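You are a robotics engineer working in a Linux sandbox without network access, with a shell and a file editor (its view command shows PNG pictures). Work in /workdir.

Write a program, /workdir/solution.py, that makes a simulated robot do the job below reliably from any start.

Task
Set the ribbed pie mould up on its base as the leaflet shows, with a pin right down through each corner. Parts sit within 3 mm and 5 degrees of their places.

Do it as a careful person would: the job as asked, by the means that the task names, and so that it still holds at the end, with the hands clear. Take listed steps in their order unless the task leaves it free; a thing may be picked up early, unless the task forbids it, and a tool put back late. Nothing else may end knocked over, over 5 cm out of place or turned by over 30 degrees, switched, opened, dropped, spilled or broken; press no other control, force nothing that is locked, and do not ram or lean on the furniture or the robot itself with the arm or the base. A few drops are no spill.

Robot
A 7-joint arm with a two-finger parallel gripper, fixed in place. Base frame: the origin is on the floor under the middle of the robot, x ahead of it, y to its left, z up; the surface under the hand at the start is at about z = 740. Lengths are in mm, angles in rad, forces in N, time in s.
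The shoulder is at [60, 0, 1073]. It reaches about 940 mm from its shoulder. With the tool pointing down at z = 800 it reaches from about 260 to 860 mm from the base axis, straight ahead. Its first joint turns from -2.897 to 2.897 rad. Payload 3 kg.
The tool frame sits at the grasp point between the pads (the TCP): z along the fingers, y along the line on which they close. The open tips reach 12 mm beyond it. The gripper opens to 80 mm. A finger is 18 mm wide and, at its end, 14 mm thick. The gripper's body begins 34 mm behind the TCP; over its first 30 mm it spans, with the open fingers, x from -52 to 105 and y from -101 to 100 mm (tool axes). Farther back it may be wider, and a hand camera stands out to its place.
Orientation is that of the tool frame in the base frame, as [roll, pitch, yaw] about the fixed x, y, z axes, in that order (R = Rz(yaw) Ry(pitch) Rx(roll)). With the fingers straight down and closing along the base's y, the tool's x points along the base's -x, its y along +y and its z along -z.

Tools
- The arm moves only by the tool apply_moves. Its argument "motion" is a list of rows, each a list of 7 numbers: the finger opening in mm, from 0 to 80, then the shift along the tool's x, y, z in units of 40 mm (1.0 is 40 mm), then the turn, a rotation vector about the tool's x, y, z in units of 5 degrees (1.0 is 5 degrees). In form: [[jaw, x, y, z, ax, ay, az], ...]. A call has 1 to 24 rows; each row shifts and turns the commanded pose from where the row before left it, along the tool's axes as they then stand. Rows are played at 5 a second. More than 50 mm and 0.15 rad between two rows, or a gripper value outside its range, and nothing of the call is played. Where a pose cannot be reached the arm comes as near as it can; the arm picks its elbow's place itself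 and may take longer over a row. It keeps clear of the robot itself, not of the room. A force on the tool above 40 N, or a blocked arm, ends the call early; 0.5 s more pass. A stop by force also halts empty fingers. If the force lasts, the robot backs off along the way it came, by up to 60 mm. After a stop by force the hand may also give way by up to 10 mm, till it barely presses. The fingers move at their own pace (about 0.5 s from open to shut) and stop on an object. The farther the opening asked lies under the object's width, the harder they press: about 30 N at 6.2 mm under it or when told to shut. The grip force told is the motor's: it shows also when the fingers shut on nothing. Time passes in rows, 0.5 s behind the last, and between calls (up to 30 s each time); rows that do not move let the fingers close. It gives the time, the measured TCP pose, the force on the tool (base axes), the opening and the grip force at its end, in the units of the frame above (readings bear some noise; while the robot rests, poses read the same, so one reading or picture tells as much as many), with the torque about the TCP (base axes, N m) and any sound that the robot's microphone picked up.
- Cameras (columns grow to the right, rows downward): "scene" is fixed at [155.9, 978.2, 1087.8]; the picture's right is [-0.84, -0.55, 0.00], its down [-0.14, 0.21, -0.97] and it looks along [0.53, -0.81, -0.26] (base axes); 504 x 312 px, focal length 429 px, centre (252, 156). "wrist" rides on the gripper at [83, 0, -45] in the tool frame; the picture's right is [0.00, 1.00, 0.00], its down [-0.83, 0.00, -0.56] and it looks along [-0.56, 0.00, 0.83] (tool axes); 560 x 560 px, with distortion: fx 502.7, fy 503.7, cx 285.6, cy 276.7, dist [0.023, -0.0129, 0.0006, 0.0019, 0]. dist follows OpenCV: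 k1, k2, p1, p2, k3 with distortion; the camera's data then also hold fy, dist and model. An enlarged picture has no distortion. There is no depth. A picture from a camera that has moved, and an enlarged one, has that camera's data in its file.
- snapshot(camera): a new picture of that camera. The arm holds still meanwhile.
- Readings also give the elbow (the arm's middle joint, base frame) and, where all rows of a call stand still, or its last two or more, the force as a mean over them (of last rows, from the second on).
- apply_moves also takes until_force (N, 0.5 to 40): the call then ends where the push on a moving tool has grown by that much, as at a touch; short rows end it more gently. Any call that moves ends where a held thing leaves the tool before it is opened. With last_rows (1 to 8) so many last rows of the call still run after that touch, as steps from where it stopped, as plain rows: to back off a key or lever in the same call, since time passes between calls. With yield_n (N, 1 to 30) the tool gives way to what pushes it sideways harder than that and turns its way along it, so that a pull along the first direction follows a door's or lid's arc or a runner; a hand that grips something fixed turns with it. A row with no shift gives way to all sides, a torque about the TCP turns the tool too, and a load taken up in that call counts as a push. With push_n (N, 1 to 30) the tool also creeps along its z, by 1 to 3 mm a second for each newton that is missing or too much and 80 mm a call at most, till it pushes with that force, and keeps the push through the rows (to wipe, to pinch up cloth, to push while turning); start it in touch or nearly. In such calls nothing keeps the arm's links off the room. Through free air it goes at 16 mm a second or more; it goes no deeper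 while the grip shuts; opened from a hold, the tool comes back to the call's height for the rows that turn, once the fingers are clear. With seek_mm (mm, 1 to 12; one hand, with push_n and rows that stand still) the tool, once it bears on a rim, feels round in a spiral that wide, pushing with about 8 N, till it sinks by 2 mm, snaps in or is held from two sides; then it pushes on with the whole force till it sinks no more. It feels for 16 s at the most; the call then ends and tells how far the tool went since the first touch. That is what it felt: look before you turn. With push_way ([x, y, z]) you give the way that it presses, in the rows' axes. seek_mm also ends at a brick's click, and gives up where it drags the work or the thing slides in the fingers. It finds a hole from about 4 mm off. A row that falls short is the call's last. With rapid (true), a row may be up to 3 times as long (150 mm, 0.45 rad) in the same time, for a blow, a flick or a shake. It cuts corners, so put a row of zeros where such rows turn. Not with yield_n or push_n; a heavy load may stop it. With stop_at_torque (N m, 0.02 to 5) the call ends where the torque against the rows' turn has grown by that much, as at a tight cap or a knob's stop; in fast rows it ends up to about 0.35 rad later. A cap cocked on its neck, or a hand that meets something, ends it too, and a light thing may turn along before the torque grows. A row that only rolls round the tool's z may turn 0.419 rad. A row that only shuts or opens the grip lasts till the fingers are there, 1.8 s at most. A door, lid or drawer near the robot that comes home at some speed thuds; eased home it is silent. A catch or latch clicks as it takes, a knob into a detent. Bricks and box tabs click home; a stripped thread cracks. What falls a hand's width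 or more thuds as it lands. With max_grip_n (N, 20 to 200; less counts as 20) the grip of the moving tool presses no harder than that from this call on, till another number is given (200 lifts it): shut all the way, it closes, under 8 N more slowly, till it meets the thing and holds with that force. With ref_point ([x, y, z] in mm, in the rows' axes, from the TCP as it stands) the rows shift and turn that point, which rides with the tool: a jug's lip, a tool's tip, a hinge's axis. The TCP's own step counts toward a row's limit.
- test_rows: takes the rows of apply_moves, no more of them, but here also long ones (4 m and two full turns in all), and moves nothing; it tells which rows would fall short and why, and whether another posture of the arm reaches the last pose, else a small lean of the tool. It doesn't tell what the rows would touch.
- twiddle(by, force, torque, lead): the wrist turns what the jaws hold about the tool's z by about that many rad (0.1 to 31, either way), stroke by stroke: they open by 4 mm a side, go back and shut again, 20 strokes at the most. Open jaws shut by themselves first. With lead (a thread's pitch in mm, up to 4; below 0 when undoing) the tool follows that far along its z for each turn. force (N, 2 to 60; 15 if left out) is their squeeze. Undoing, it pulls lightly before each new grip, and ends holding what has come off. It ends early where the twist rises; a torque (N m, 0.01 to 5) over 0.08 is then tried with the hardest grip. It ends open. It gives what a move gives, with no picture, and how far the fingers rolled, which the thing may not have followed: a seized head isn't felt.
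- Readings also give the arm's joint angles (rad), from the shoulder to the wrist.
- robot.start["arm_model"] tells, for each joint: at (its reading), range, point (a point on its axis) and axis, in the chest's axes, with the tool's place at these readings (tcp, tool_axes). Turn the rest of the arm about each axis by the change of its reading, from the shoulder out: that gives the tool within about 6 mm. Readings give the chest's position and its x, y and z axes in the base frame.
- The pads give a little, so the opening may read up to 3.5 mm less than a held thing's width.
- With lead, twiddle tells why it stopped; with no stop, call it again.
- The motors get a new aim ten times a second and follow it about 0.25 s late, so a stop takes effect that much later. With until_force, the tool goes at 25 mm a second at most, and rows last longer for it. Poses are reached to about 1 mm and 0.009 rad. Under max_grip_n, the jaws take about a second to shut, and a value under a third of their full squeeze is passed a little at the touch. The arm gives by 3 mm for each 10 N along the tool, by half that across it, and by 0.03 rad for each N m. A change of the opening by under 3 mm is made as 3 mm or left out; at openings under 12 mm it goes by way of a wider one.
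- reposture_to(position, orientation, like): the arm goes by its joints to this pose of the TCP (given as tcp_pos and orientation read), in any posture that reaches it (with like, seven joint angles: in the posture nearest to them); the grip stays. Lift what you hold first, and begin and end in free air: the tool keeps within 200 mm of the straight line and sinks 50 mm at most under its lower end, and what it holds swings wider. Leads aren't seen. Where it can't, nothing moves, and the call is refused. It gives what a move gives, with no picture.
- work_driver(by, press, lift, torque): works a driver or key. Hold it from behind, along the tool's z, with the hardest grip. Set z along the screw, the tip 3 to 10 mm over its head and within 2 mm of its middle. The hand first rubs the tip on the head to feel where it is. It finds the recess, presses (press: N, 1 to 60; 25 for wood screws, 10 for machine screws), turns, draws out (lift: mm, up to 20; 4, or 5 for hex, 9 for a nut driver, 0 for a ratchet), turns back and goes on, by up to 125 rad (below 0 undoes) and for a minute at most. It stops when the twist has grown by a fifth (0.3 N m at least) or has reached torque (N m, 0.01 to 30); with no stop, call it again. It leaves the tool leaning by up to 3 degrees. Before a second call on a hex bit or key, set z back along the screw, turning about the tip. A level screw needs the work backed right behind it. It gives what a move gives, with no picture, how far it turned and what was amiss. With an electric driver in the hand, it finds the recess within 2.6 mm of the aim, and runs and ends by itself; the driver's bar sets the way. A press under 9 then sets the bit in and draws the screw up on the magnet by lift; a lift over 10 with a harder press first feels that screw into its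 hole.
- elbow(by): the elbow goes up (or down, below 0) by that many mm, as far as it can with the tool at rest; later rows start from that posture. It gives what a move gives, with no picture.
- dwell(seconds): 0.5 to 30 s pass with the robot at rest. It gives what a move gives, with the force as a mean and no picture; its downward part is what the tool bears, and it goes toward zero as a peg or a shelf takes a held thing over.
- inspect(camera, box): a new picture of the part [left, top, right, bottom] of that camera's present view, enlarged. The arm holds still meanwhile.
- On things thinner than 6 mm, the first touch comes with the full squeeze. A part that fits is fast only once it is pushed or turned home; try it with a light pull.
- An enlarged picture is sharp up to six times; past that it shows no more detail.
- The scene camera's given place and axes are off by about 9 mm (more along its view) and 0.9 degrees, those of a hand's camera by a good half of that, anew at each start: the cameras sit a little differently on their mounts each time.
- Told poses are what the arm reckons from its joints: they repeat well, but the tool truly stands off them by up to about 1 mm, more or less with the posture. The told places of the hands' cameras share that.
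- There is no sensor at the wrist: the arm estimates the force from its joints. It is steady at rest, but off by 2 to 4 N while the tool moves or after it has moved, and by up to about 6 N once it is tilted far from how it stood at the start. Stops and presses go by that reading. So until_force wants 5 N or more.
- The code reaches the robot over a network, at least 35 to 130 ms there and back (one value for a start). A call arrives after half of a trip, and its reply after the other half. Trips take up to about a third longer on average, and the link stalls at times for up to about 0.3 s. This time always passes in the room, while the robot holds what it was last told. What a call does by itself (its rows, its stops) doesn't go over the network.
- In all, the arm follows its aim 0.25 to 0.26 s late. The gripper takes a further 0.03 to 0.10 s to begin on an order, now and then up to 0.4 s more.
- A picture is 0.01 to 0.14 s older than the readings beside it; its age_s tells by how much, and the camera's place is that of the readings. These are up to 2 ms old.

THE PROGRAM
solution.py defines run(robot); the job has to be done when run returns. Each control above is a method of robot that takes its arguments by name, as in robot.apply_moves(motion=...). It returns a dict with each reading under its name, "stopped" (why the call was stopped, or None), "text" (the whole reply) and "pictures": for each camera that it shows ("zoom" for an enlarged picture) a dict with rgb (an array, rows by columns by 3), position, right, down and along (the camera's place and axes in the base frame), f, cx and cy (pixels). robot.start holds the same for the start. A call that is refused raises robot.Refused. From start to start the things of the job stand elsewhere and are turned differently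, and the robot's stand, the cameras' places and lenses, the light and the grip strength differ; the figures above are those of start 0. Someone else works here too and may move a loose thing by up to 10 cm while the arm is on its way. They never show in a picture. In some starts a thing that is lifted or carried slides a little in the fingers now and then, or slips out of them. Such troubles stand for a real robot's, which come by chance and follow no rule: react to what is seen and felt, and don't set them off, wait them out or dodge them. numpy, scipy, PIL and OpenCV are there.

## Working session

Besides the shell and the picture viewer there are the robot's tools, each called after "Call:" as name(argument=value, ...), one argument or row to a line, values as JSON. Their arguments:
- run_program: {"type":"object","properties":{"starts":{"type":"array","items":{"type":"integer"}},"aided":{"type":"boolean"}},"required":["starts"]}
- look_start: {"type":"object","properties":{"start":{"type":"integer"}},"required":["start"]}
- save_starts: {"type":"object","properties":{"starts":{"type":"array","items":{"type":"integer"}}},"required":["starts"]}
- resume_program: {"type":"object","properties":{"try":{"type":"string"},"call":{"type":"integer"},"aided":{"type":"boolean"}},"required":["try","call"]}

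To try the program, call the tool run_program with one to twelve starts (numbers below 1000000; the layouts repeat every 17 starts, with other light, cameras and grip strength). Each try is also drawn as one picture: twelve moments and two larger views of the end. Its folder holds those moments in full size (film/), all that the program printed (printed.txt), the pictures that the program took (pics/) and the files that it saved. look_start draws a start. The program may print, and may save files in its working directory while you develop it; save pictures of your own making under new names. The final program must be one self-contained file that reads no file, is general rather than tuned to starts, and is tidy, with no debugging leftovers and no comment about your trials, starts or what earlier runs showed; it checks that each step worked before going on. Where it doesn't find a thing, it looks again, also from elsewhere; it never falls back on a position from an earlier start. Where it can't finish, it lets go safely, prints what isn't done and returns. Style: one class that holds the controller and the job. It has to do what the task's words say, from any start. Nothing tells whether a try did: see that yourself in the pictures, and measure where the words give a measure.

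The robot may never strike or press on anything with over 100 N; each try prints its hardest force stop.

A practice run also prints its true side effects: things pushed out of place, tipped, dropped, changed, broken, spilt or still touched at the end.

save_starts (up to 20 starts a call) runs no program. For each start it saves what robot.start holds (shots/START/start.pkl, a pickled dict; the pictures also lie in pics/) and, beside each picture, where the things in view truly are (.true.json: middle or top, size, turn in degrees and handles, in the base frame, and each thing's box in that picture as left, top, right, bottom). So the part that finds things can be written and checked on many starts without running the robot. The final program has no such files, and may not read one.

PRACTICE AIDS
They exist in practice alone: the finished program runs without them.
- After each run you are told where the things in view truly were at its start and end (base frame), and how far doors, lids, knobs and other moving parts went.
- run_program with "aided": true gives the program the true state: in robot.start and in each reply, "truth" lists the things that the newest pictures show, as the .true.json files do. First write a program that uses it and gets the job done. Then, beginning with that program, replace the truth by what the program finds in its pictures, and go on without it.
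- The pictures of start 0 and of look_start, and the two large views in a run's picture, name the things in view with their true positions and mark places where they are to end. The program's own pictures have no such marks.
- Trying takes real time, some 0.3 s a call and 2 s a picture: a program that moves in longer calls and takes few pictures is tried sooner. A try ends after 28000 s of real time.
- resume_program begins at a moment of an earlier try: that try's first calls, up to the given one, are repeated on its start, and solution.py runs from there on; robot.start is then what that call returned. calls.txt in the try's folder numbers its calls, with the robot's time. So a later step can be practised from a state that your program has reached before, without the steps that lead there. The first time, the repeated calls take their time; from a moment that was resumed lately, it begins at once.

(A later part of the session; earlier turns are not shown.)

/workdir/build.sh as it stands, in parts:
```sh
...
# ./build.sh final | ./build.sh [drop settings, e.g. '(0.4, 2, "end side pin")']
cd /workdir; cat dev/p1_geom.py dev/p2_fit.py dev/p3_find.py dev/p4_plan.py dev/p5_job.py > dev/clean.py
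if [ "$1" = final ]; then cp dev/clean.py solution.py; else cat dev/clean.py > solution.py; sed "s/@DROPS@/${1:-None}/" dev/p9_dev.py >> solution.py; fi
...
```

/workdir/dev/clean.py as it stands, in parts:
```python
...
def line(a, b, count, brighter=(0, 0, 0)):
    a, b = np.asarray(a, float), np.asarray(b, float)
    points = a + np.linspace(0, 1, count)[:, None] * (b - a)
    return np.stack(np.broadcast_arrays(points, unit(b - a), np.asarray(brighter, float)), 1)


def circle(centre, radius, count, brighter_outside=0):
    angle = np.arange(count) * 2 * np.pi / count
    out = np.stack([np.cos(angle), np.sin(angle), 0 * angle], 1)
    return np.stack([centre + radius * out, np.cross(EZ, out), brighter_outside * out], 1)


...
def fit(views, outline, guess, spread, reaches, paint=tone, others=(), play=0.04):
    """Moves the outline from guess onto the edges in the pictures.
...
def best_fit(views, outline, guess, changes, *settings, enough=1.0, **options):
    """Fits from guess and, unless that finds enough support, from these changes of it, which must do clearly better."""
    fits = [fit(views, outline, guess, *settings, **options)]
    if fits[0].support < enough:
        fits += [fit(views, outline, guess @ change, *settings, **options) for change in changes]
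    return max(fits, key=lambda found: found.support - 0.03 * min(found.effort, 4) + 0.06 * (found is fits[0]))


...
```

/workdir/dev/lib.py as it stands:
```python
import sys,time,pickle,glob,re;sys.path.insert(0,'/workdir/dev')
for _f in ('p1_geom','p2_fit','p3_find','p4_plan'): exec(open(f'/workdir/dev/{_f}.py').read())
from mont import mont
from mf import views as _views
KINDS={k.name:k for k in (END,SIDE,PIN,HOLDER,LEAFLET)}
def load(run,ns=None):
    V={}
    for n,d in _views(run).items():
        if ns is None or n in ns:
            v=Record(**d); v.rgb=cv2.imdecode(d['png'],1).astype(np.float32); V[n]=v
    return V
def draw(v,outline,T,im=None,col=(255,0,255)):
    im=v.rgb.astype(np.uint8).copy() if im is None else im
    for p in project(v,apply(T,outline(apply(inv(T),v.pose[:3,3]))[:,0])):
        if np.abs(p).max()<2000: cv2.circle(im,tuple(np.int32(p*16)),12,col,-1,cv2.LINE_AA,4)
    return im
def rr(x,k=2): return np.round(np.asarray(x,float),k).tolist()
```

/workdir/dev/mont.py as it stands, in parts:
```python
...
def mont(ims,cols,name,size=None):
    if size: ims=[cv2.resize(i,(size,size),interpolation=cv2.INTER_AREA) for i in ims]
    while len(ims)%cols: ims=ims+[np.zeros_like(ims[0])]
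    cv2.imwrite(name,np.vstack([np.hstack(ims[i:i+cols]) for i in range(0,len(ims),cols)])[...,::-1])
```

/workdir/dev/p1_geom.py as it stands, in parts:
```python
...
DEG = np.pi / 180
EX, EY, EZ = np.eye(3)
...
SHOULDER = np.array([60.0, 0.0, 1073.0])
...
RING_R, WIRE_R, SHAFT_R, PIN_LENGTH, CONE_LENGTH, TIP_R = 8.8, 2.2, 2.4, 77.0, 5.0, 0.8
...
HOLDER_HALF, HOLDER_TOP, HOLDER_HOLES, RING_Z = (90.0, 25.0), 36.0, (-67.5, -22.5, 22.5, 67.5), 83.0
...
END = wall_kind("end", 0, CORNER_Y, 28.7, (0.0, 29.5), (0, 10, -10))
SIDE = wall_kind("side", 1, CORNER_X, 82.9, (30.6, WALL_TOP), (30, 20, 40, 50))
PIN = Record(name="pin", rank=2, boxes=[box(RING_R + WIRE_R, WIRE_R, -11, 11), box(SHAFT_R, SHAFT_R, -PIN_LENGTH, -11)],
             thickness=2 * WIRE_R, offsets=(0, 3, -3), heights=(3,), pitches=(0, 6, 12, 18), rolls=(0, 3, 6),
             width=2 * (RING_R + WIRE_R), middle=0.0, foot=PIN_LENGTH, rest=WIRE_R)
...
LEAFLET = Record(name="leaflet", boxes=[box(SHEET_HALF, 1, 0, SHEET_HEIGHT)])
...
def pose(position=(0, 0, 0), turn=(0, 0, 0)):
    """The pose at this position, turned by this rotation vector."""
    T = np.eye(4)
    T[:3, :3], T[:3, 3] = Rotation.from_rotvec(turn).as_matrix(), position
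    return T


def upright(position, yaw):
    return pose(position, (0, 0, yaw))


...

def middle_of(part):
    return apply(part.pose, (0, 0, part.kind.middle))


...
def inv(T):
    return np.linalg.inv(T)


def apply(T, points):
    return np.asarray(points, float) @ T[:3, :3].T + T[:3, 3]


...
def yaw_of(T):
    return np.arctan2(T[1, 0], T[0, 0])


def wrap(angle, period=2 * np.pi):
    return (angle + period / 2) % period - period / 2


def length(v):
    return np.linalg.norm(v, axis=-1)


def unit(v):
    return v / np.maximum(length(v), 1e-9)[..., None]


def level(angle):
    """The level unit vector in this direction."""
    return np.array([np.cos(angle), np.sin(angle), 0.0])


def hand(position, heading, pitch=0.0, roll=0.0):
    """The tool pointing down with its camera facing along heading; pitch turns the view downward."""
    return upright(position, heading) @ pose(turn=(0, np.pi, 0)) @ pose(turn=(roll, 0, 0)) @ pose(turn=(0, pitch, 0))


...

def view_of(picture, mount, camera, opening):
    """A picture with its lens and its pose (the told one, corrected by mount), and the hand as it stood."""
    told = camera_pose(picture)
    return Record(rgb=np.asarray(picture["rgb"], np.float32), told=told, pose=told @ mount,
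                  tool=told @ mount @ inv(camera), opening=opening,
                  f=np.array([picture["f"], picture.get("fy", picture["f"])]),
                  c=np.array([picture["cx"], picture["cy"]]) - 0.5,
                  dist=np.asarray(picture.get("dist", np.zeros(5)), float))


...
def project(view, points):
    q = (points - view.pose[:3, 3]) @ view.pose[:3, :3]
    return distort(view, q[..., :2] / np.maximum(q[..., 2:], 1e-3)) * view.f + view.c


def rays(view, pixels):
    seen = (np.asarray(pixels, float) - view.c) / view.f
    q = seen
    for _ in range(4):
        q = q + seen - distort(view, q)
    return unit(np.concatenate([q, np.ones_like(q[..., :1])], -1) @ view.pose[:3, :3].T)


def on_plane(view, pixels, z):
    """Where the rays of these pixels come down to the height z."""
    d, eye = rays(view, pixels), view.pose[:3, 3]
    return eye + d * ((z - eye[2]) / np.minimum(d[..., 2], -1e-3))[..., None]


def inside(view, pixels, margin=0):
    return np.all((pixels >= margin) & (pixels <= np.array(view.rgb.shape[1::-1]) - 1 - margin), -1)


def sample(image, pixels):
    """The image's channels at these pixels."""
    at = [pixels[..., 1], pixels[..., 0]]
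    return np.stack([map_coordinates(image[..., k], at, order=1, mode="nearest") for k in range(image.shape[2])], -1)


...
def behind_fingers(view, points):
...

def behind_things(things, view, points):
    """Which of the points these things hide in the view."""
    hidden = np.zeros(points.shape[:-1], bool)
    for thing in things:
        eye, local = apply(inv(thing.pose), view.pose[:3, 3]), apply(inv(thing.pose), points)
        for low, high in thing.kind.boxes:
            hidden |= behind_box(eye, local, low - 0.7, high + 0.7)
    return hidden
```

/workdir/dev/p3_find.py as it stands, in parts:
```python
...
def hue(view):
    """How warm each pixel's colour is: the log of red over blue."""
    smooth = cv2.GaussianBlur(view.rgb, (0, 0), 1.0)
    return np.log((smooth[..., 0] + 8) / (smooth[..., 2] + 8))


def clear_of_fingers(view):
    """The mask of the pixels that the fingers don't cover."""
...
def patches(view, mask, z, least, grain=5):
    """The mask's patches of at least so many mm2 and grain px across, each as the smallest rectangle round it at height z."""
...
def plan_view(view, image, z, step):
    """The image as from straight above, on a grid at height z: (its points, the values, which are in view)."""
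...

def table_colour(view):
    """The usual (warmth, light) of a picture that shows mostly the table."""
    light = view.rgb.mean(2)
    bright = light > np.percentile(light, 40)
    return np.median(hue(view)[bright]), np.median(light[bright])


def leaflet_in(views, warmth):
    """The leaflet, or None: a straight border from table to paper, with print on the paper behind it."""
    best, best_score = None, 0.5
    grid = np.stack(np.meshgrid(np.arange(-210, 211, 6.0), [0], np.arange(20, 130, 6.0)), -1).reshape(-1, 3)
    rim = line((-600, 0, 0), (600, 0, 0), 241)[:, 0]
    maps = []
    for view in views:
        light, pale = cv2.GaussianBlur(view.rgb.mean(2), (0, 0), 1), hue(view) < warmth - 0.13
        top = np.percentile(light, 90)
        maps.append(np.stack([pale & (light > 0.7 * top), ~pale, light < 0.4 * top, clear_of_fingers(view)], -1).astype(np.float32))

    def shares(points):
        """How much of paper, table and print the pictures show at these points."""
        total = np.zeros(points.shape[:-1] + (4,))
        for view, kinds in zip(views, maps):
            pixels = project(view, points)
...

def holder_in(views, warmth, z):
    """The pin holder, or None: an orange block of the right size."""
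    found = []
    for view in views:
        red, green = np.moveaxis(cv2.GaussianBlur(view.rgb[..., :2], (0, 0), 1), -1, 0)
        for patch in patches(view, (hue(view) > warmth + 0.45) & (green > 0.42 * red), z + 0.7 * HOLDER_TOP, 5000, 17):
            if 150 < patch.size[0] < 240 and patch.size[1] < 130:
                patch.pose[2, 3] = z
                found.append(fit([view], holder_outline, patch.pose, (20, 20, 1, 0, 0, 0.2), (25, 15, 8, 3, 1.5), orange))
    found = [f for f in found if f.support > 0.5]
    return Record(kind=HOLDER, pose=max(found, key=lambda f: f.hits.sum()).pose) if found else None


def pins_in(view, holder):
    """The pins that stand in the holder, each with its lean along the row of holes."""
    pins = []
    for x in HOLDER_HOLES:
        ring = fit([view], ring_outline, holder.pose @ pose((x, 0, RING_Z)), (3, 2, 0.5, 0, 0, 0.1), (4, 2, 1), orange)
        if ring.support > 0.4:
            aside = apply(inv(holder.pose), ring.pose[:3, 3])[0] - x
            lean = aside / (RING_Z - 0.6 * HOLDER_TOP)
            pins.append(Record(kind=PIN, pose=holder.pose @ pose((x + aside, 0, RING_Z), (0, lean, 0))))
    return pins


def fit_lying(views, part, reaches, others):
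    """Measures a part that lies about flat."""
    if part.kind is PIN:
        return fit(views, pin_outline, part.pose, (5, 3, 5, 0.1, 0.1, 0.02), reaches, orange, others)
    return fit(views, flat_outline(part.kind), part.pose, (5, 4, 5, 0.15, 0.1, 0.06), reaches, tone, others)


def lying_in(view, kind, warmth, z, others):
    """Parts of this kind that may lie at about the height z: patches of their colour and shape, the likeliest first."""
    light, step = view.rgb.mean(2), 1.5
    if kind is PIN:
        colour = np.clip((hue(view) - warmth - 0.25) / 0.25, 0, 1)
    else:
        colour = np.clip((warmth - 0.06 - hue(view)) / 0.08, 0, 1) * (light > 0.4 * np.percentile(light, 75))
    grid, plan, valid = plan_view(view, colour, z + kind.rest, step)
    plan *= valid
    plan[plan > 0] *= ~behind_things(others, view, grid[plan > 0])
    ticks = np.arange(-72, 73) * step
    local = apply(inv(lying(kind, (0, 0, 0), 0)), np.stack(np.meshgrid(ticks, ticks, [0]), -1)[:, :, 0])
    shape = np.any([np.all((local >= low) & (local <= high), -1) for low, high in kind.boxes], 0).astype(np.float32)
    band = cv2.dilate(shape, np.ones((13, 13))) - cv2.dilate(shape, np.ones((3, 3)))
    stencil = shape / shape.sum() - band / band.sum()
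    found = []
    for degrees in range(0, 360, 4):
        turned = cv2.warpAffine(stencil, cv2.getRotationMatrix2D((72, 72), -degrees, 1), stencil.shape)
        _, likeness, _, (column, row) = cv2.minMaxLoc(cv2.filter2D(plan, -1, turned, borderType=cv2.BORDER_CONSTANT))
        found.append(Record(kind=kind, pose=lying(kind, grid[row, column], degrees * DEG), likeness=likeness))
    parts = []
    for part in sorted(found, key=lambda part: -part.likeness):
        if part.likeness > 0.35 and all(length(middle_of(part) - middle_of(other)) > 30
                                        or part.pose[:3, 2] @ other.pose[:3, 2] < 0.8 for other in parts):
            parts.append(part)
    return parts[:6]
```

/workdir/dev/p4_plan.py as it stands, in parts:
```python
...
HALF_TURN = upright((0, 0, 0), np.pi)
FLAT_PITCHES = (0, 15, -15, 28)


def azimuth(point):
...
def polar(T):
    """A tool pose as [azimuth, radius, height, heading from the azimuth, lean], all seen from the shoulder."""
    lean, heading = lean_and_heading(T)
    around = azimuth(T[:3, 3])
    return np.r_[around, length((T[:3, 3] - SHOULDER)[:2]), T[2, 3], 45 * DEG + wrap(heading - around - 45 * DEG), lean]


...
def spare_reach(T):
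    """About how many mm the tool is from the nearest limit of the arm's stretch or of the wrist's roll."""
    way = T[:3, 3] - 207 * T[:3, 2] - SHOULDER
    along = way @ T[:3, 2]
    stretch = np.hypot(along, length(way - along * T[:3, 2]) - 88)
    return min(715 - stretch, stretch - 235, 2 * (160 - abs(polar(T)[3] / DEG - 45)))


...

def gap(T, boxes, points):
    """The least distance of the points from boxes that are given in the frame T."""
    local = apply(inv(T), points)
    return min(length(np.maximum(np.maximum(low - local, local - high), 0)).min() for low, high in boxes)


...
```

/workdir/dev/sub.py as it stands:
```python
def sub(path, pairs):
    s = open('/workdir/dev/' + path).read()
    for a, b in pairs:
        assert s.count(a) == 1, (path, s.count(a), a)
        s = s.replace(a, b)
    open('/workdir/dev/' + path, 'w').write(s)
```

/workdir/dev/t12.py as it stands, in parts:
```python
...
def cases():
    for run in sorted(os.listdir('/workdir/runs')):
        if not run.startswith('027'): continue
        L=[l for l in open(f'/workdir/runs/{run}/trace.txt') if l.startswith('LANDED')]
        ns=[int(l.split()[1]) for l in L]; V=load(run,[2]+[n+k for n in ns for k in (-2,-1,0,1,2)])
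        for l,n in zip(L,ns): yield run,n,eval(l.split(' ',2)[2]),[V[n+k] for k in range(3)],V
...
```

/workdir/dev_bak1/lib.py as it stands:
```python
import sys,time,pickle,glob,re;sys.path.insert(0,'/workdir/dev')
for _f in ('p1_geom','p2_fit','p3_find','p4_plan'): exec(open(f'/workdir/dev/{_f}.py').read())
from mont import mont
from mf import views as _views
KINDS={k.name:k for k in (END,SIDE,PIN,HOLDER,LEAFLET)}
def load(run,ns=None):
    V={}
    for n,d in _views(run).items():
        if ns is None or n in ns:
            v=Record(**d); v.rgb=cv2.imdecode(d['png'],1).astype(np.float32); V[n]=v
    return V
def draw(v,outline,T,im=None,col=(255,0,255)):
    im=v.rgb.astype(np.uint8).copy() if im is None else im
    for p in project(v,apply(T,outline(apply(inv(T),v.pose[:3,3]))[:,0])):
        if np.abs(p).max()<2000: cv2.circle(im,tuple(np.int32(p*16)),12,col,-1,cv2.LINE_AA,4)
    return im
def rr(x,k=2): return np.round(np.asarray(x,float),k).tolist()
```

View /workdir/pics/a.png

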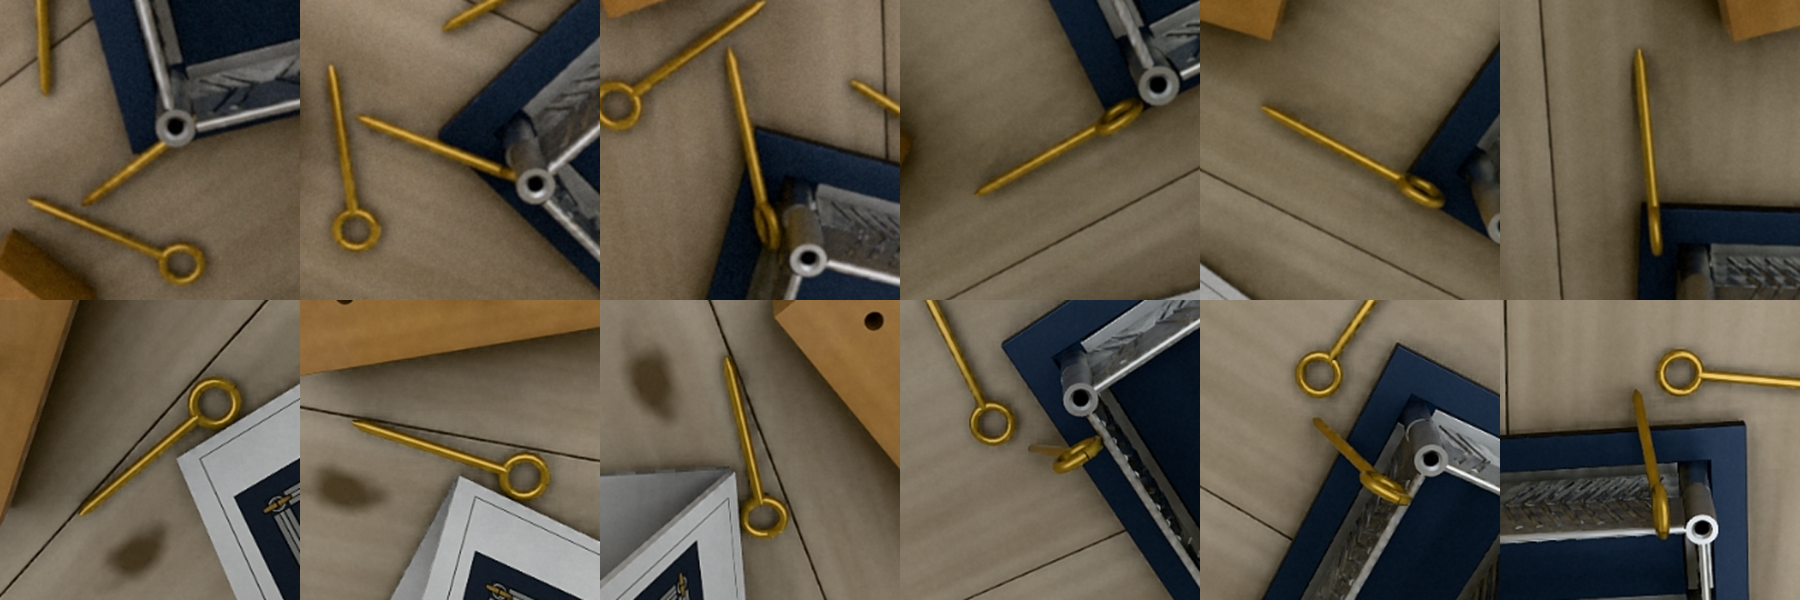

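```bash
cd /workdir && cp -r dev dev_bak2 && cat dev/sub.py && cd dev && cat > /tmp/e1.py <<'E'
exec(open('/workdir/dev/sub.py').read())
sub('p1_geom.py', [
('''def view_of(picture, mount, camera, opening):
    """A picture with its lens and its pose (the told one, corrected by mount), and the hand as it stood."""''',
'''def view_of(picture, mount, camera, opening, warmth):
    """A picture with its lens and its pose (the told one, corrected by mount), the hand, and the table's warmth."""'''),
('tool=told @ mount @ inv(camera), opening=opening,', 'tool=told @ mount @ inv(camera), opening=opening, warmth=warmth,'),
('def behind_things(things, view, points):', 'def behind_things(things, view, points, margin=0.7):'),
('low - 0.7, high + 0.7)', 'low - margin, high + margin)'),
('''def middle_of(part):''', '''def along_axis(position, axis):
    """The pose at this position with its z along the axis and its x level."""
    return upright(position, np.arctan2(axis[1], axis[0]) + np.pi / 2) @ pose(turn=(np.arccos(axis[2]), 0, 0))


def middle_of(part):'''),
])
sub('p3_find.py', [
('''def table_colour(view):
    """The usual (warmth, light) of a picture that shows mostly the table."""
    light = view.rgb.mean(2)
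    bright = light > np.percentile(light, 40)
    return np.median(hue(view)[bright]), np.median(light[bright])
''', '''def table_warmth(view):
    """The usual warmth in a picture that shows mostly the table."""
    light = view.rgb.mean(2)
    return np.median(hue(view)[light > np.percentile(light, 40)])
'''),
('def leaflet_in(views, warmth):', 'def leaflet_in(views):'),
('hue(view) < warmth - 0.13', 'hue(view) < view.warmth - 0.13'),
('def holder_in(views, warmth, z):', 'def holder_in(views, z):'),
('''        for patch in patches(view, (hue(view) > warmth + 0.45) & (green > 0.42 * red), z + 0.7 * HOLDER_TOP, 5000, 17):''',
'''        wood = (hue(view) > view.warmth + 0.45) & (green > 0.42 * red)
        for patch in patches(view, wood, z + 0.7 * HOLDER_TOP, 5000, 17):'''),
('''def pins_in(view, holder):
    """The pins that stand in the holder, each with its lean along the row of holes."""
    pins = []
    for x in HOLDER_HOLES:
        ring = fit([view], ring_outline, holder.pose @ pose((x, 0, RING_Z)), (3, 2, 0.5, 0, 0, 0.1), (4, 2, 1), orange)
        if ring.support > 0.4:
            aside = apply(inv(holder.pose), ring.pose[:3, 3])[0] - x
            lean = aside / (RING_Z - 0.6 * HOLDER_TOP)
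            pins.append(Record(kind=PIN, pose=holder.pose @ pose((x + aside, 0, RING_Z), (0, lean, 0))))
    return pins
''', '''def ring_at(view, guess, spread, others):
    """The fit of the ring of a standing pin, which may be turned any way."""
    turns = [upright((0, 0, 0), turn * DEG) for turn in range(20, 180, 20)]
    return best_fit([view], ring_outline, guess, turns, spread, (4, 2.5, 1.2, 0.6), orange, others, enough=0.5)


def pins_in(view, holder):
    """The pins that stand in the holder, each with its lean along the row of holes and with its turn, if that is large."""
    pins = []
    for x in HOLDER_HOLES:
        ring = ring_at(view, holder.pose @ pose((x, 0, RING_Z)), (3, 2, 0.5, 0, 0, 0.1), ())
        if ring.support > 0.4:
            on_holder = inv(holder.pose) @ ring.pose
            aside, turn = on_holder[0, 3] - x, wrap(yaw_of(on_holder), np.pi)
            standing = pose((x + aside, 0, RING_Z), (0, aside / (RING_Z - 0.6 * HOLDER_TOP), 0))
            pins.append(Record(kind=PIN, pose=holder.pose @ standing @ upright((0, 0, 0), turn * (abs(turn) > 25 * DEG))))
    return pins
'''),
])
s=open('/workdir/dev/p3_find.py').read()
i=s.index('def fit_lying(')
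s=s[:i]+'''def brass(view):
    """A picture that is bright where the colour is that of brass, which is yellower than the holder's wood."""
    if not hasattr(view, "brass"):
        red, green, blue = np.moveaxis(np.log(cv2.GaussianBlur(view.rgb, (0, 0), 0.9) + 8), -1, 0)
        warm = red - blue - view.warmth
        ruddy = red - green - np.median((red - green)[np.abs(warm) < 0.15])
        view.brass = (np.clip(warm - 0.15, 0, 0.7) * np.clip((warm - 6 * ruddy) / 0.2 + 0.8, 0, 1))[..., None]
    return view.brass


def stray_brass(view, others):
    """The mask of the brass in the picture that is neither a pin among these things nor a drawing on the leaflet."""
    mask = (brass(view)[..., 0] > 0.25) & clear_of_fingers(view)
    far = view.pose[:3, 3] + 2000 * rays(view, np.argwhere(mask)[:, ::-1])
    mask[mask] = ~np.any([behind_things([thing for thing in others if thing.kind is kind], view, far, margin)
                          for kind, margin in ((PIN, 4), (LEAFLET, 0))], 0)
    return mask


def brass_votes(views, points, others):
    """For each point, how many pictures show stray brass there, and how many plainly show none."""
    ayes = noes = 0
    for view in views:
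        pixels = project(view, points)
        shown = inside(view, pixels) & ~behind_fingers(view, points) & ~behind_things(others, view, points, 0)
        stray, any_brass = sample(np.dstack([stray_brass(view, others), brass(view)]), pixels).T
        ayes, noes = ayes + (shown & (stray > 0.4)), noes + (shown & (any_brass < 0.12))
    return ayes, noes


def fallen_pin(views, z, others):
    """The fit of a pin that lies or leans in any way above the height z, from pictures of it from all round; or None."""
    heights = z + np.arange(1, 100, 2.0)
    points = np.concatenate([on_plane(view, 3 * np.argwhere(stray_brass(view, others)[::3, ::3])[:, None, ::-1], heights)
                             for view in views]).reshape(-1, 3)
    ayes, noes = brass_votes(views, points, others)
    random = np.random.default_rng(0)
    points = random.permutation(points[(ayes > 1) & (noes == 0)])[:1000]
    if len(points) < 30:
        return None
    shaft, most = None, 0
    for a, b in random.choice(points, (400, 2)):
        along = (points - a) @ unit(b - a)
        on_line = (length(points - a - along[:, None] * unit(b - a)) < 3) & (np.abs(along) < PIN_LENGTH)
        if (count := len(set(along[on_line] // 3))) > most:
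            shaft, most = points[on_line], count
    middle = shaft.mean(0)
    axis = np.linalg.svd(shaft - middle, full_matrices=False)[2][0]
    wire = np.concatenate([circle(0, RING_R, 16)[:, 0, [0, 2, 1]], line(-12 * EZ, (3 - PIN_LENGTH) * EZ, 16)[:, 0]])
    fits = []
    for way in (axis, -axis):
        guesses = [along_axis(middle + by * way, way) @ upright((0, 0, 0), spin * DEG)
                   for by in range(0, 70, 2) for spin in range(0, 180, 15)]
        ayes, noes = brass_votes(views, np.concatenate([apply(T, wire) for T in guesses]), others)
        for best in np.argsort((noes - ayes).reshape(len(guesses), -1).sum(1))[:3]:
            found = fit(views, pin_outline, guesses[best], (2, 2, 3, 0.04, 0.04, 0.2), (3, 2, 1.2, 0.8), brass, others)
            found.votes = np.subtract(*brass_votes(views, apply(found.pose, wire), others)).mean() / len(views)
            fits.append(found)
    return max(fits, key=lambda found: found.votes + 0.3 * found.support)


def lying_in(view, kind, z, others):
    """Walls of this kind that may lie at about the height z: patches of their colour and shape, the likeliest first."""
    light, step = view.rgb.mean(2), 1.5
    colour = np.clip((view.warmth - 0.06 - hue(view)) / 0.08, 0, 1) * (light > 0.4 * np.percentile(light, 75))
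'''+s[s.index('    grid, plan, valid = plan_view(view, colour, z + kind.rest, step)'):]
open('/workdir/dev/p3_find.py','w').write(s)
sub('p4_plan.py', [
('''    """About how many mm the tool is from the nearest limit of the arm's stretch or of the wrist's roll."""
    way = T[:3, 3] - 207 * T[:3, 2] - SHOULDER
    along = way @ T[:3, 2]
    stretch = np.hypot(along, length(way - along * T[:3, 2]) - 88)
    return min(715 - stretch, stretch - 235, 2 * (160 - abs(polar(T)[3] / DEG - 45)))
''', '''    """About how many mm the tool is from the nearest limit of the arm's stretch or of the wrist's bend or roll."""
    way = T[:3, 3] - FLANGE * T[:3, 2] - SHOULDER
    along = way @ T[:3, 2]
    across = length(way - along * T[:3, 2]) - WRIST_OFFSET
    stretch = np.hypot(along, across)
    at_wrist = np.arccos(np.clip((stretch ** 2 + FOREARM ** 2 - UPPER_ARM ** 2) / (2 * stretch * FOREARM), -1, 1))
    bend = np.arctan2(across, along) - at_wrist
    return min(715 - stretch, stretch - 235, 200 * (bend - LEAST_BEND), 2 * (160 - abs(polar(T)[3] / DEG - 45)))
'''),
('FLAT_PITCHES = (0, 15, -15, 28)\n', 'FLAT_PITCHES = (0, 15, -15, 28)\nUPPER_ARM, FOREARM, WRIST_OFFSET, FLANGE, LEAST_BEND = 326.6, 392.8, 88.0, 207.0, -17 * DEG\n'),
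('''def gap(T, boxes, points):
    """The least distance of the points from boxes that are given in the frame T."""
    local = apply(inv(T), points)
    return min(length(np.maximum(np.maximum(low - local, local - high), 0)).min() for low, high in boxes)
''', '''def gaps(T, boxes, points):
    """The distances of the points from boxes that are given in the frame T."""
    local = apply(inv(T), points)
    return np.min([length(np.maximum(np.maximum(low - local, local - high), 0)) for low, high in boxes], 0)


def gap(T, boxes, points):
    return gaps(T, boxes, points).min()
'''),
])
E
python /tmp/e1.py; cat > t13.py <<'E'
from t12 import *
ims=[]; known={}
for run,n,x,vs,V in cases():
    for v in vs: v.warmth=table_warmth(V[2])
    v=vs[0]; K=[END,END,SIDE,SIDE]+[PIN]*4
    oth=[Record(kind=KINDS[k],pose=T) for k,T in v.things]+[Record(kind=k,pose=v.base@s) for k,s in zip(K,v.slots) if s is not None]
    if run=='027_start23' and n>100: oth=[o for o in oth if not(o.kind is SIDE and o.pose[0,3]<570)]
    oth+=known.setdefault(run,[]); t=time.time()
    if x['tilt']<5:
        known[run].append(Record(kind=PIN,pose=upright(np.array(x['centre'])+33*EZ,x['yaw']*DEG))); continue
    blobs=[[ (int(p.area),int(length(p.pose[:2,3]-x['centre'][:2]))) for p in patches(u,stray_brass(u,oth),v.base[2,3]+5,60,2)] for u in (V[n-2],V[n-1]) if u is not None and setattr(u,'warmth',v.warmth) is None]
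    f=fallen_pin(vs,v.base[2,3],oth)
    if f is None: print(run,n,'NONE'); continue
    e=apply(f.pose,(0,0,-33))-x['centre']; known[run].append(Record(kind=PIN,pose=f.pose))
    print(run[9:],n,'sup',rr(f.support),'vot',rr(f.votes),'err',rr(e,1),'tilt',rr(np.arccos(f.pose[2,2])/DEG,0),x['tilt'],'roll',rr(np.arcsin(f.pose[2,0])/DEG,0),'t',rr(time.time()-t,1),blobs)
    if length(e)>2.5 or f.support<0.6: ims+=[draw(u,pin_outline,f.pose) for u in vs]
if ims: mont(ims[:12],6,'/workdir/pics/a.png',320)
E
python t13.py; python - <<'E'
from lib import *
for r,z,p in ((418,799,-28),(418,799,-15),(418,760,0),(500,760,-28),(600,760,-28),(350,760,0),(350,900,0)):
    print(r,z,p,rr(spare_reach(hand(SHOULDER*(1,1,0)+(r,0,z),0,p*DEG))))
E
```

```text
def sub(path, pairs):
    s = open('/workdir/dev/' + path).read()
    for a, b in pairs:
        assert s.count(a) == 1, (path, s.count(a), a)
        s = s.replace(a, b)
    open('/workdir/dev/' + path, 'w').write(s)
17 61 sup 0.75 vot 0.94 err [0.7, 0.2, -1.5] tilt 86.0 87 roll 22.0 t 1.0 [[(647, 4)], [(154, 23)]]
17 70 sup 0.97 vot 1.0 err [-0.1, -0.6, -0.4] tilt 90.0 90 roll 2.0 t 1.0 [[(640, 5), (77, 33)], [(587, 5)]]
17 79 sup 0.62 vot 0.83 err [-2.9, 3.9, 10.0] tilt 117.0 77 roll 57.0 t 1.0 [[(257, 11)], [(251, 13)]]
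19 52 sup 0.5 vot 0.92 err [1.7, 3.1, -2.3] tilt 91.0 77 roll 77.0 t 1.0 [[(637, 9)], [(602, 7)]]
19 61 sup 0.7 vot 0.91 err [0.5, -0.1, 2.0] tilt 87.0 90 roll 53.0 t 1.1 [[], [(674, 4)]]
19 70 sup 0.87 vot 1.0 err [1.5, 0.3, -0.1] tilt 91.0 90 roll 18.0 t 1.1 [[(647, 5)], [(619, 5)]]
19 79 sup 0.43 vot 0.45 err [2.4, -19.9, 38.3] tilt 140.0 99 roll 34.0 t 1.0 [[(228, 27), (184, 35)], [(173, 23), (172, 33)]]
21 53 sup 0.36 vot 0.75 err [-0.3, -0.4, 2.1] tilt 97.0 90 roll 49.0 t 1.1 [[(103, 124)], [(398, 33)]]
21 62 sup 0.93 vot 1.0 err [0.5, 0.9, 0.1] tilt 90.0 90 roll -1.0 t 1.1 [[(694, 7), (405, 123)], [(395, 194), (95, 28)]]
21 71 sup 0.82 vot 1.0 err [-0.0, 0.5, 1.3] tilt 80.0 83 roll 8.0 t 1.2 [[(829, 4), (263, 83)], [(379, 133), (295, 10), (66, 169)]]
23 87 sup 0.73 vot 0.88 err [0.5, -1.1, 0.5] tilt 90.0 90 roll 43.0 t 0.9 [[(666, 3)], []]
23 96 sup 0.37 vot 0.72 err [0.2, 0.0, 1.7] tilt 95.0 97 roll 70.0 t 1.2 [[(496, 22), (91, 195)], []]
23 105 sup 0.63 vot 0.76 err [1.0, -0.9, 1.6] tilt 80.0 82 roll 40.0 t 0.9 [[(705, 8), (61, 278)], []]
23 114 sup 0.98 vot 0.77 err [1.4, -1.2, -0.1] tilt 90.0 90 roll 0.0 t 1.0 [[(214, 15), (120, 35)], [(78, 102)]]
30 53 sup 0.92 vot 1.0 err [0.1, -0.7, 0.5] tilt 91.0 90 roll 11.0 t 1.1 [[(686, 149), (427, 29)], [(597, 5)]]
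30 62 sup 0.55 vot 0.72 err [0.8, 1.1, -0.6] tilt 89.0 90 roll 78.0 t 1.2 [[(1015, 51), (406, 11)], [(622, 4)]]
30 71 sup 0.66 vot 0.9 err [0.7, -0.1, -0.5] tilt 90.0 90 roll -2.0 t 1.3 [[(942, 51), (755, 6)], [(716, 3)]]
30 80 sup 0.77 vot 0.94 err [-0.2, -0.6, -0.1] tilt 88.0 90 roll 49.0 t 1.3 [[(759, 192), (674, 2)], [(112, 29)]]
31 58 sup 0.48 vot 0.82 err [-0.4, 0.2, 0.7] tilt 88.0 90 roll 62.0 t 0.8 [[(472, 17)], [(540, 3), (383, 193)]]
31 67 sup 0.88 vot 1.0 err [1.0, 1.2, -0.9] tilt 86.0 90 roll 10.0 t 0.8 [[(456, 18)], [(377, 565)]]
31 76 sup 0.71 vot 0.89 err [-0.2, -0.6, 2.0] tilt 85.0 90 roll 45.0 t 0.9 [[(122, 28)], [(377, 395)]]
34 52 sup 0.89 vot 1.0 err [0.6, 0.1, -0.2] tilt 88.0 90 roll 14.0 t 0.9 [[], [(589, 5)]]
34 61 sup 0.64 vot 0.91 err [0.5, -0.8, 2.8] tilt 83.0 90 roll 55.0 t 1.0 [[(688, 2)], [(224, 19)]]
34 70 sup 0.52 vot 0.58 err [28.9, -29.5, 5.4] tilt 92.0 90 roll 82.0 t 1.1 [[(236, 60), (214, 18), (88, 36)], [(235, 58), (218, 19), (76, 34)]]
35 52 sup 0.82 vot 1.0 err [-1.1, -0.6, -0.6] tilt 90.0 90 roll 8.0 t 0.9 [[(620, 3)], []]
35 70 sup 0.87 vot 1.0 err [-0.0, -0.3, -0.6] tilt 92.0 90 roll 6.0 t 0.9 [[(570, 9)], [(580, 3)]]
36 52 sup 0.38 vot 0.42 err [-41.7, 25.5, 5.1] tilt 89.0 90 roll 88.0 t 1.2 [[(63, 141)], [(487, 5)]]
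36 61 sup 0.38 vot 0.73 err [-0.9, 1.2, 0.6] tilt 28.0 30 roll -3.0 t 0.9 [[(654, 19)], [(705, 356)]]
36 70 sup 0.54 vot 0.92 err [-3.1, 6.9, -7.1] tilt 38.0 125 roll 35.0 t 1.2 [[(614, 11)], [(714, 157), (465, 12)]]
36 79 sup 0.66 vot 0.93 err [1.3, 0.9, -1.0] tilt 95.0 97 roll 34.0 t 1.0 [[(656, 5), (69, 218)], [(700, 361)]]
38 64 sup 0.61 vot 0.82 err [1.9, 3.3, -0.1] tilt 89.0 90 roll 72.0 t 1.0 [[], [(633, 3)]]
38 73 sup 0.91 vot 0.96 err [-0.1, 0.8, 0.1] tilt 89.0 90 roll 9.0 t 0.9 [[(552, 7)], []]
38 87 sup 0.33 vot 0.49 err [-2.8, 7.9, 20.9] tilt 166.0 24 roll 1.0 t 0.7 [[(126, 13)], [(314, 237)]]
418 799 -28 -16.58
418 799 -15 60.72
418 760 0 111.61
500 760 -28 1.54
600 760 -28 44.44
350 760 0 47.63
350 900 0 29.2
```

```bash
cd /workdir/dev && cat > /tmp/e2.py <<'E'
exec(open('/workdir/dev/sub.py').read())
s=open('/workdir/dev/p3_find.py').read()
a=s.index("    for way in (axis, -axis):\n        guesses"); b=s.index("def lying_in")
s=s[:a]+'''    for way, spin in product((axis, -axis), (0, 45, 90, 135)):
        foot, head = np.percentile((shaft - middle) @ way, (1, 99))
        for ring in (head - RING_R - 1, foot + PIN_LENGTH - 1):
            guess = along_axis(middle + ring * way, way) @ upright((0, 0, 0), spin * DEG)
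            fits.append(fit(views, pin_outline, guess, (3, 3, 5, 0.06, 0.06, 0.4), (5, 3, 2, 1.2, 0.8), brass, others))
    ayes, noes = brass_votes(views, np.concatenate([apply(found.pose, wire) for found in fits]), others)
    for found, votes in zip(fits, (ayes - noes).reshape(len(fits), -1)):
        found.likeness = (votes.mean() / len(views) + found.support) / 2
    return max(fits, key=lambda found: found.likeness)


'''+s[b:]
open('/workdir/dev/p3_find.py','w').write(s)
E
python /tmp/e2.py; sed -i 's/f.votes/f.likeness/; s/,blobs)/)/' t13.py; python t13.py
```

```text
17 61 sup 0.86 vot 0.93 err [1.3, -0.4, -1.9] tilt 85.0 87 roll 31.0 t 1.0
17 70 sup 0.97 vot 0.98 err [-0.1, -0.6, -0.4] tilt 91.0 90 roll 3.0 t 1.0
17 79 sup 0.66 vot 0.76 err [-1.1, -0.8, 5.0] tilt 115.0 77 roll 58.0 t 0.9
19 52 sup 0.62 vot 0.73 err [1.7, 5.9, -2.0] tilt 92.0 77 roll 72.0 t 1.0
19 61 sup 0.93 vot 0.97 err [1.1, -0.0, 0.6] tilt 90.0 90 roll 1.0 t 1.1
19 70 sup 0.96 vot 0.98 err [1.5, 0.3, -0.1] tilt 91.0 90 roll -0.0 t 1.0
19 79 sup 0.4 vot 0.45 err [4.2, -20.5, 35.8] tilt 145.0 99 roll 29.0 t 1.0
21 53 sup 0.92 vot 0.92 err [0.7, 0.6, 1.7] tilt 93.0 90 roll 2.0 t 1.1
21 62 sup 0.95 vot 0.97 err [0.4, 0.9, 0.2] tilt 89.0 90 roll -3.0 t 1.1
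21 71 sup 0.89 vot 0.95 err [0.4, 1.3, -0.0] tilt 85.0 83 roll -1.0 t 1.2
23 87 sup 0.97 vot 0.98 err [0.4, -1.0, 0.5] tilt 90.0 90 roll 2.0 t 1.0
23 96 sup 0.92 vot 0.95 err [0.7, -1.5, 0.6] tilt 97.0 97 roll -0.0 t 1.2
23 105 sup 0.96 vot 0.98 err [1.0, -1.1, 1.2] tilt 81.0 82 roll -2.0 t 0.9
23 114 sup 1.0 vot 0.79 err [1.3, -1.3, -0.1] tilt 89.0 90 roll -1.0 t 1.0
30 53 sup 0.94 vot 0.97 err [0.0, -0.8, 0.5] tilt 91.0 90 roll 4.0 t 1.1
30 62 sup 0.83 vot 0.77 err [0.2, -0.1, -0.6] tilt 89.0 90 roll 6.0 t 1.1
30 71 sup 0.75 vot 0.82 err [-0.3, -0.4, 0.8] tilt 90.0 90 roll -0.0 t 1.3
30 80 sup 0.96 vot 0.98 err [0.1, -0.5, -0.7] tilt 89.0 90 roll 4.0 t 1.4
31 58 sup 0.88 vot 0.94 err [0.8, -0.3, -1.8] tilt 89.0 90 roll 4.0 t 1.0
31 67 sup 0.93 vot 0.96 err [1.2, 1.3, -1.5] tilt 87.0 90 roll 6.0 t 1.0
31 76 sup 0.91 vot 0.96 err [0.5, -0.5, -0.2] tilt 89.0 90 roll -0.0 t 1.0
34 52 sup 0.96 vot 0.98 err [0.6, 0.1, -0.7] tilt 88.0 90 roll 7.0 t 1.0
34 61 sup 0.94 vot 0.97 err [1.4, 0.3, -0.1] tilt 87.0 90 roll -2.0 t 1.2
34 70 sup 0.91 vot 0.74 err [1.3, 0.5, 0.0] tilt 90.0 90 roll 0.0 t 1.2
35 52 sup 0.87 vot 0.94 err [-0.9, -0.5, 0.2] tilt 91.0 90 roll 2.0 t 1.0
35 70 sup 0.88 vot 0.94 err [-0.0, -0.2, -0.9] tilt 92.0 90 roll 4.0 t 1.0
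36 52 sup 0.38 vot 0.37 err [-45.1, 41.1, 7.8] tilt 92.0 90 roll 78.0 t 1.2
36 61 sup 0.55 vot 0.67 err [-0.3, 1.4, -1.1] tilt 28.0 30 roll -6.0 t 1.0
36 70 sup 0.51 vot 0.71 err [0.8, -1.1, 3.3] tilt 134.0 125 roll 41.0 t 1.2
36 79 sup 0.92 vot 0.96 err [1.0, 0.5, 0.1] tilt 97.0 97 roll 3.0 t 1.1
38 64 sup 0.95 vot 0.97 err [1.2, 0.4, 0.1] tilt 90.0 90 roll 0.0 t 1.0
38 73 sup 0.97 vot 0.97 err [0.1, 0.8, -0.1] tilt 90.0 90 roll 2.0 t 1.0
38 87 sup 0.27 vot 0.33 err [-0.3, 5.3, 4.2] tilt 11.0 24 roll 9.0 t 0.9
```

```bash
cd /workdir/dev && cat > t15.py <<'E'
from t12 import *
ims=[]; known={}
want=[tuple(map(int,a.split('/'))) for a in sys.argv[1:]]
for run,n,x,vs,V in cases():
    if int(run[9:]) not in [w[0] for w in want]: continue
    for v in vs: v.warmth=table_warmth(V[2])
    v=vs[0]; K=[END,END,SIDE,SIDE]+[PIN]*4
    oth=[Record(kind=KINDS[k],pose=T) for k,T in v.things]+[Record(kind=k,pose=v.base@s) for k,s in zip(K,v.slots) if s is not None]
    oth+=known.setdefault(run,[])
    if x['tilt']<5:
        known[run].append(Record(kind=PIN,pose=upright(np.array(x['centre'])+33*EZ,x['yaw']*DEG))); continue
    f=fallen_pin(vs,v.base[2,3],oth); known[run].append(Record(kind=PIN,pose=f.pose))
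    if (int(run[9:]),n) in want:
        for v in vs:
            im=v.rgb.astype(np.uint8).copy(); im[stray_brass(v,oth)]=(0,255,0); im=draw(v,pin_outline,f.pose,im)
            p=project(v,np.array(x['centre'])).astype(int).clip(150,410)
            ims.append(im[p[1]-150:p[1]+150,p[0]-150:p[0]+150])
mont(ims,6,'/workdir/pics/a.png',300)
E
python t15.py 36/52 19/79 38/87 19/52
```

```text
(no output)
```

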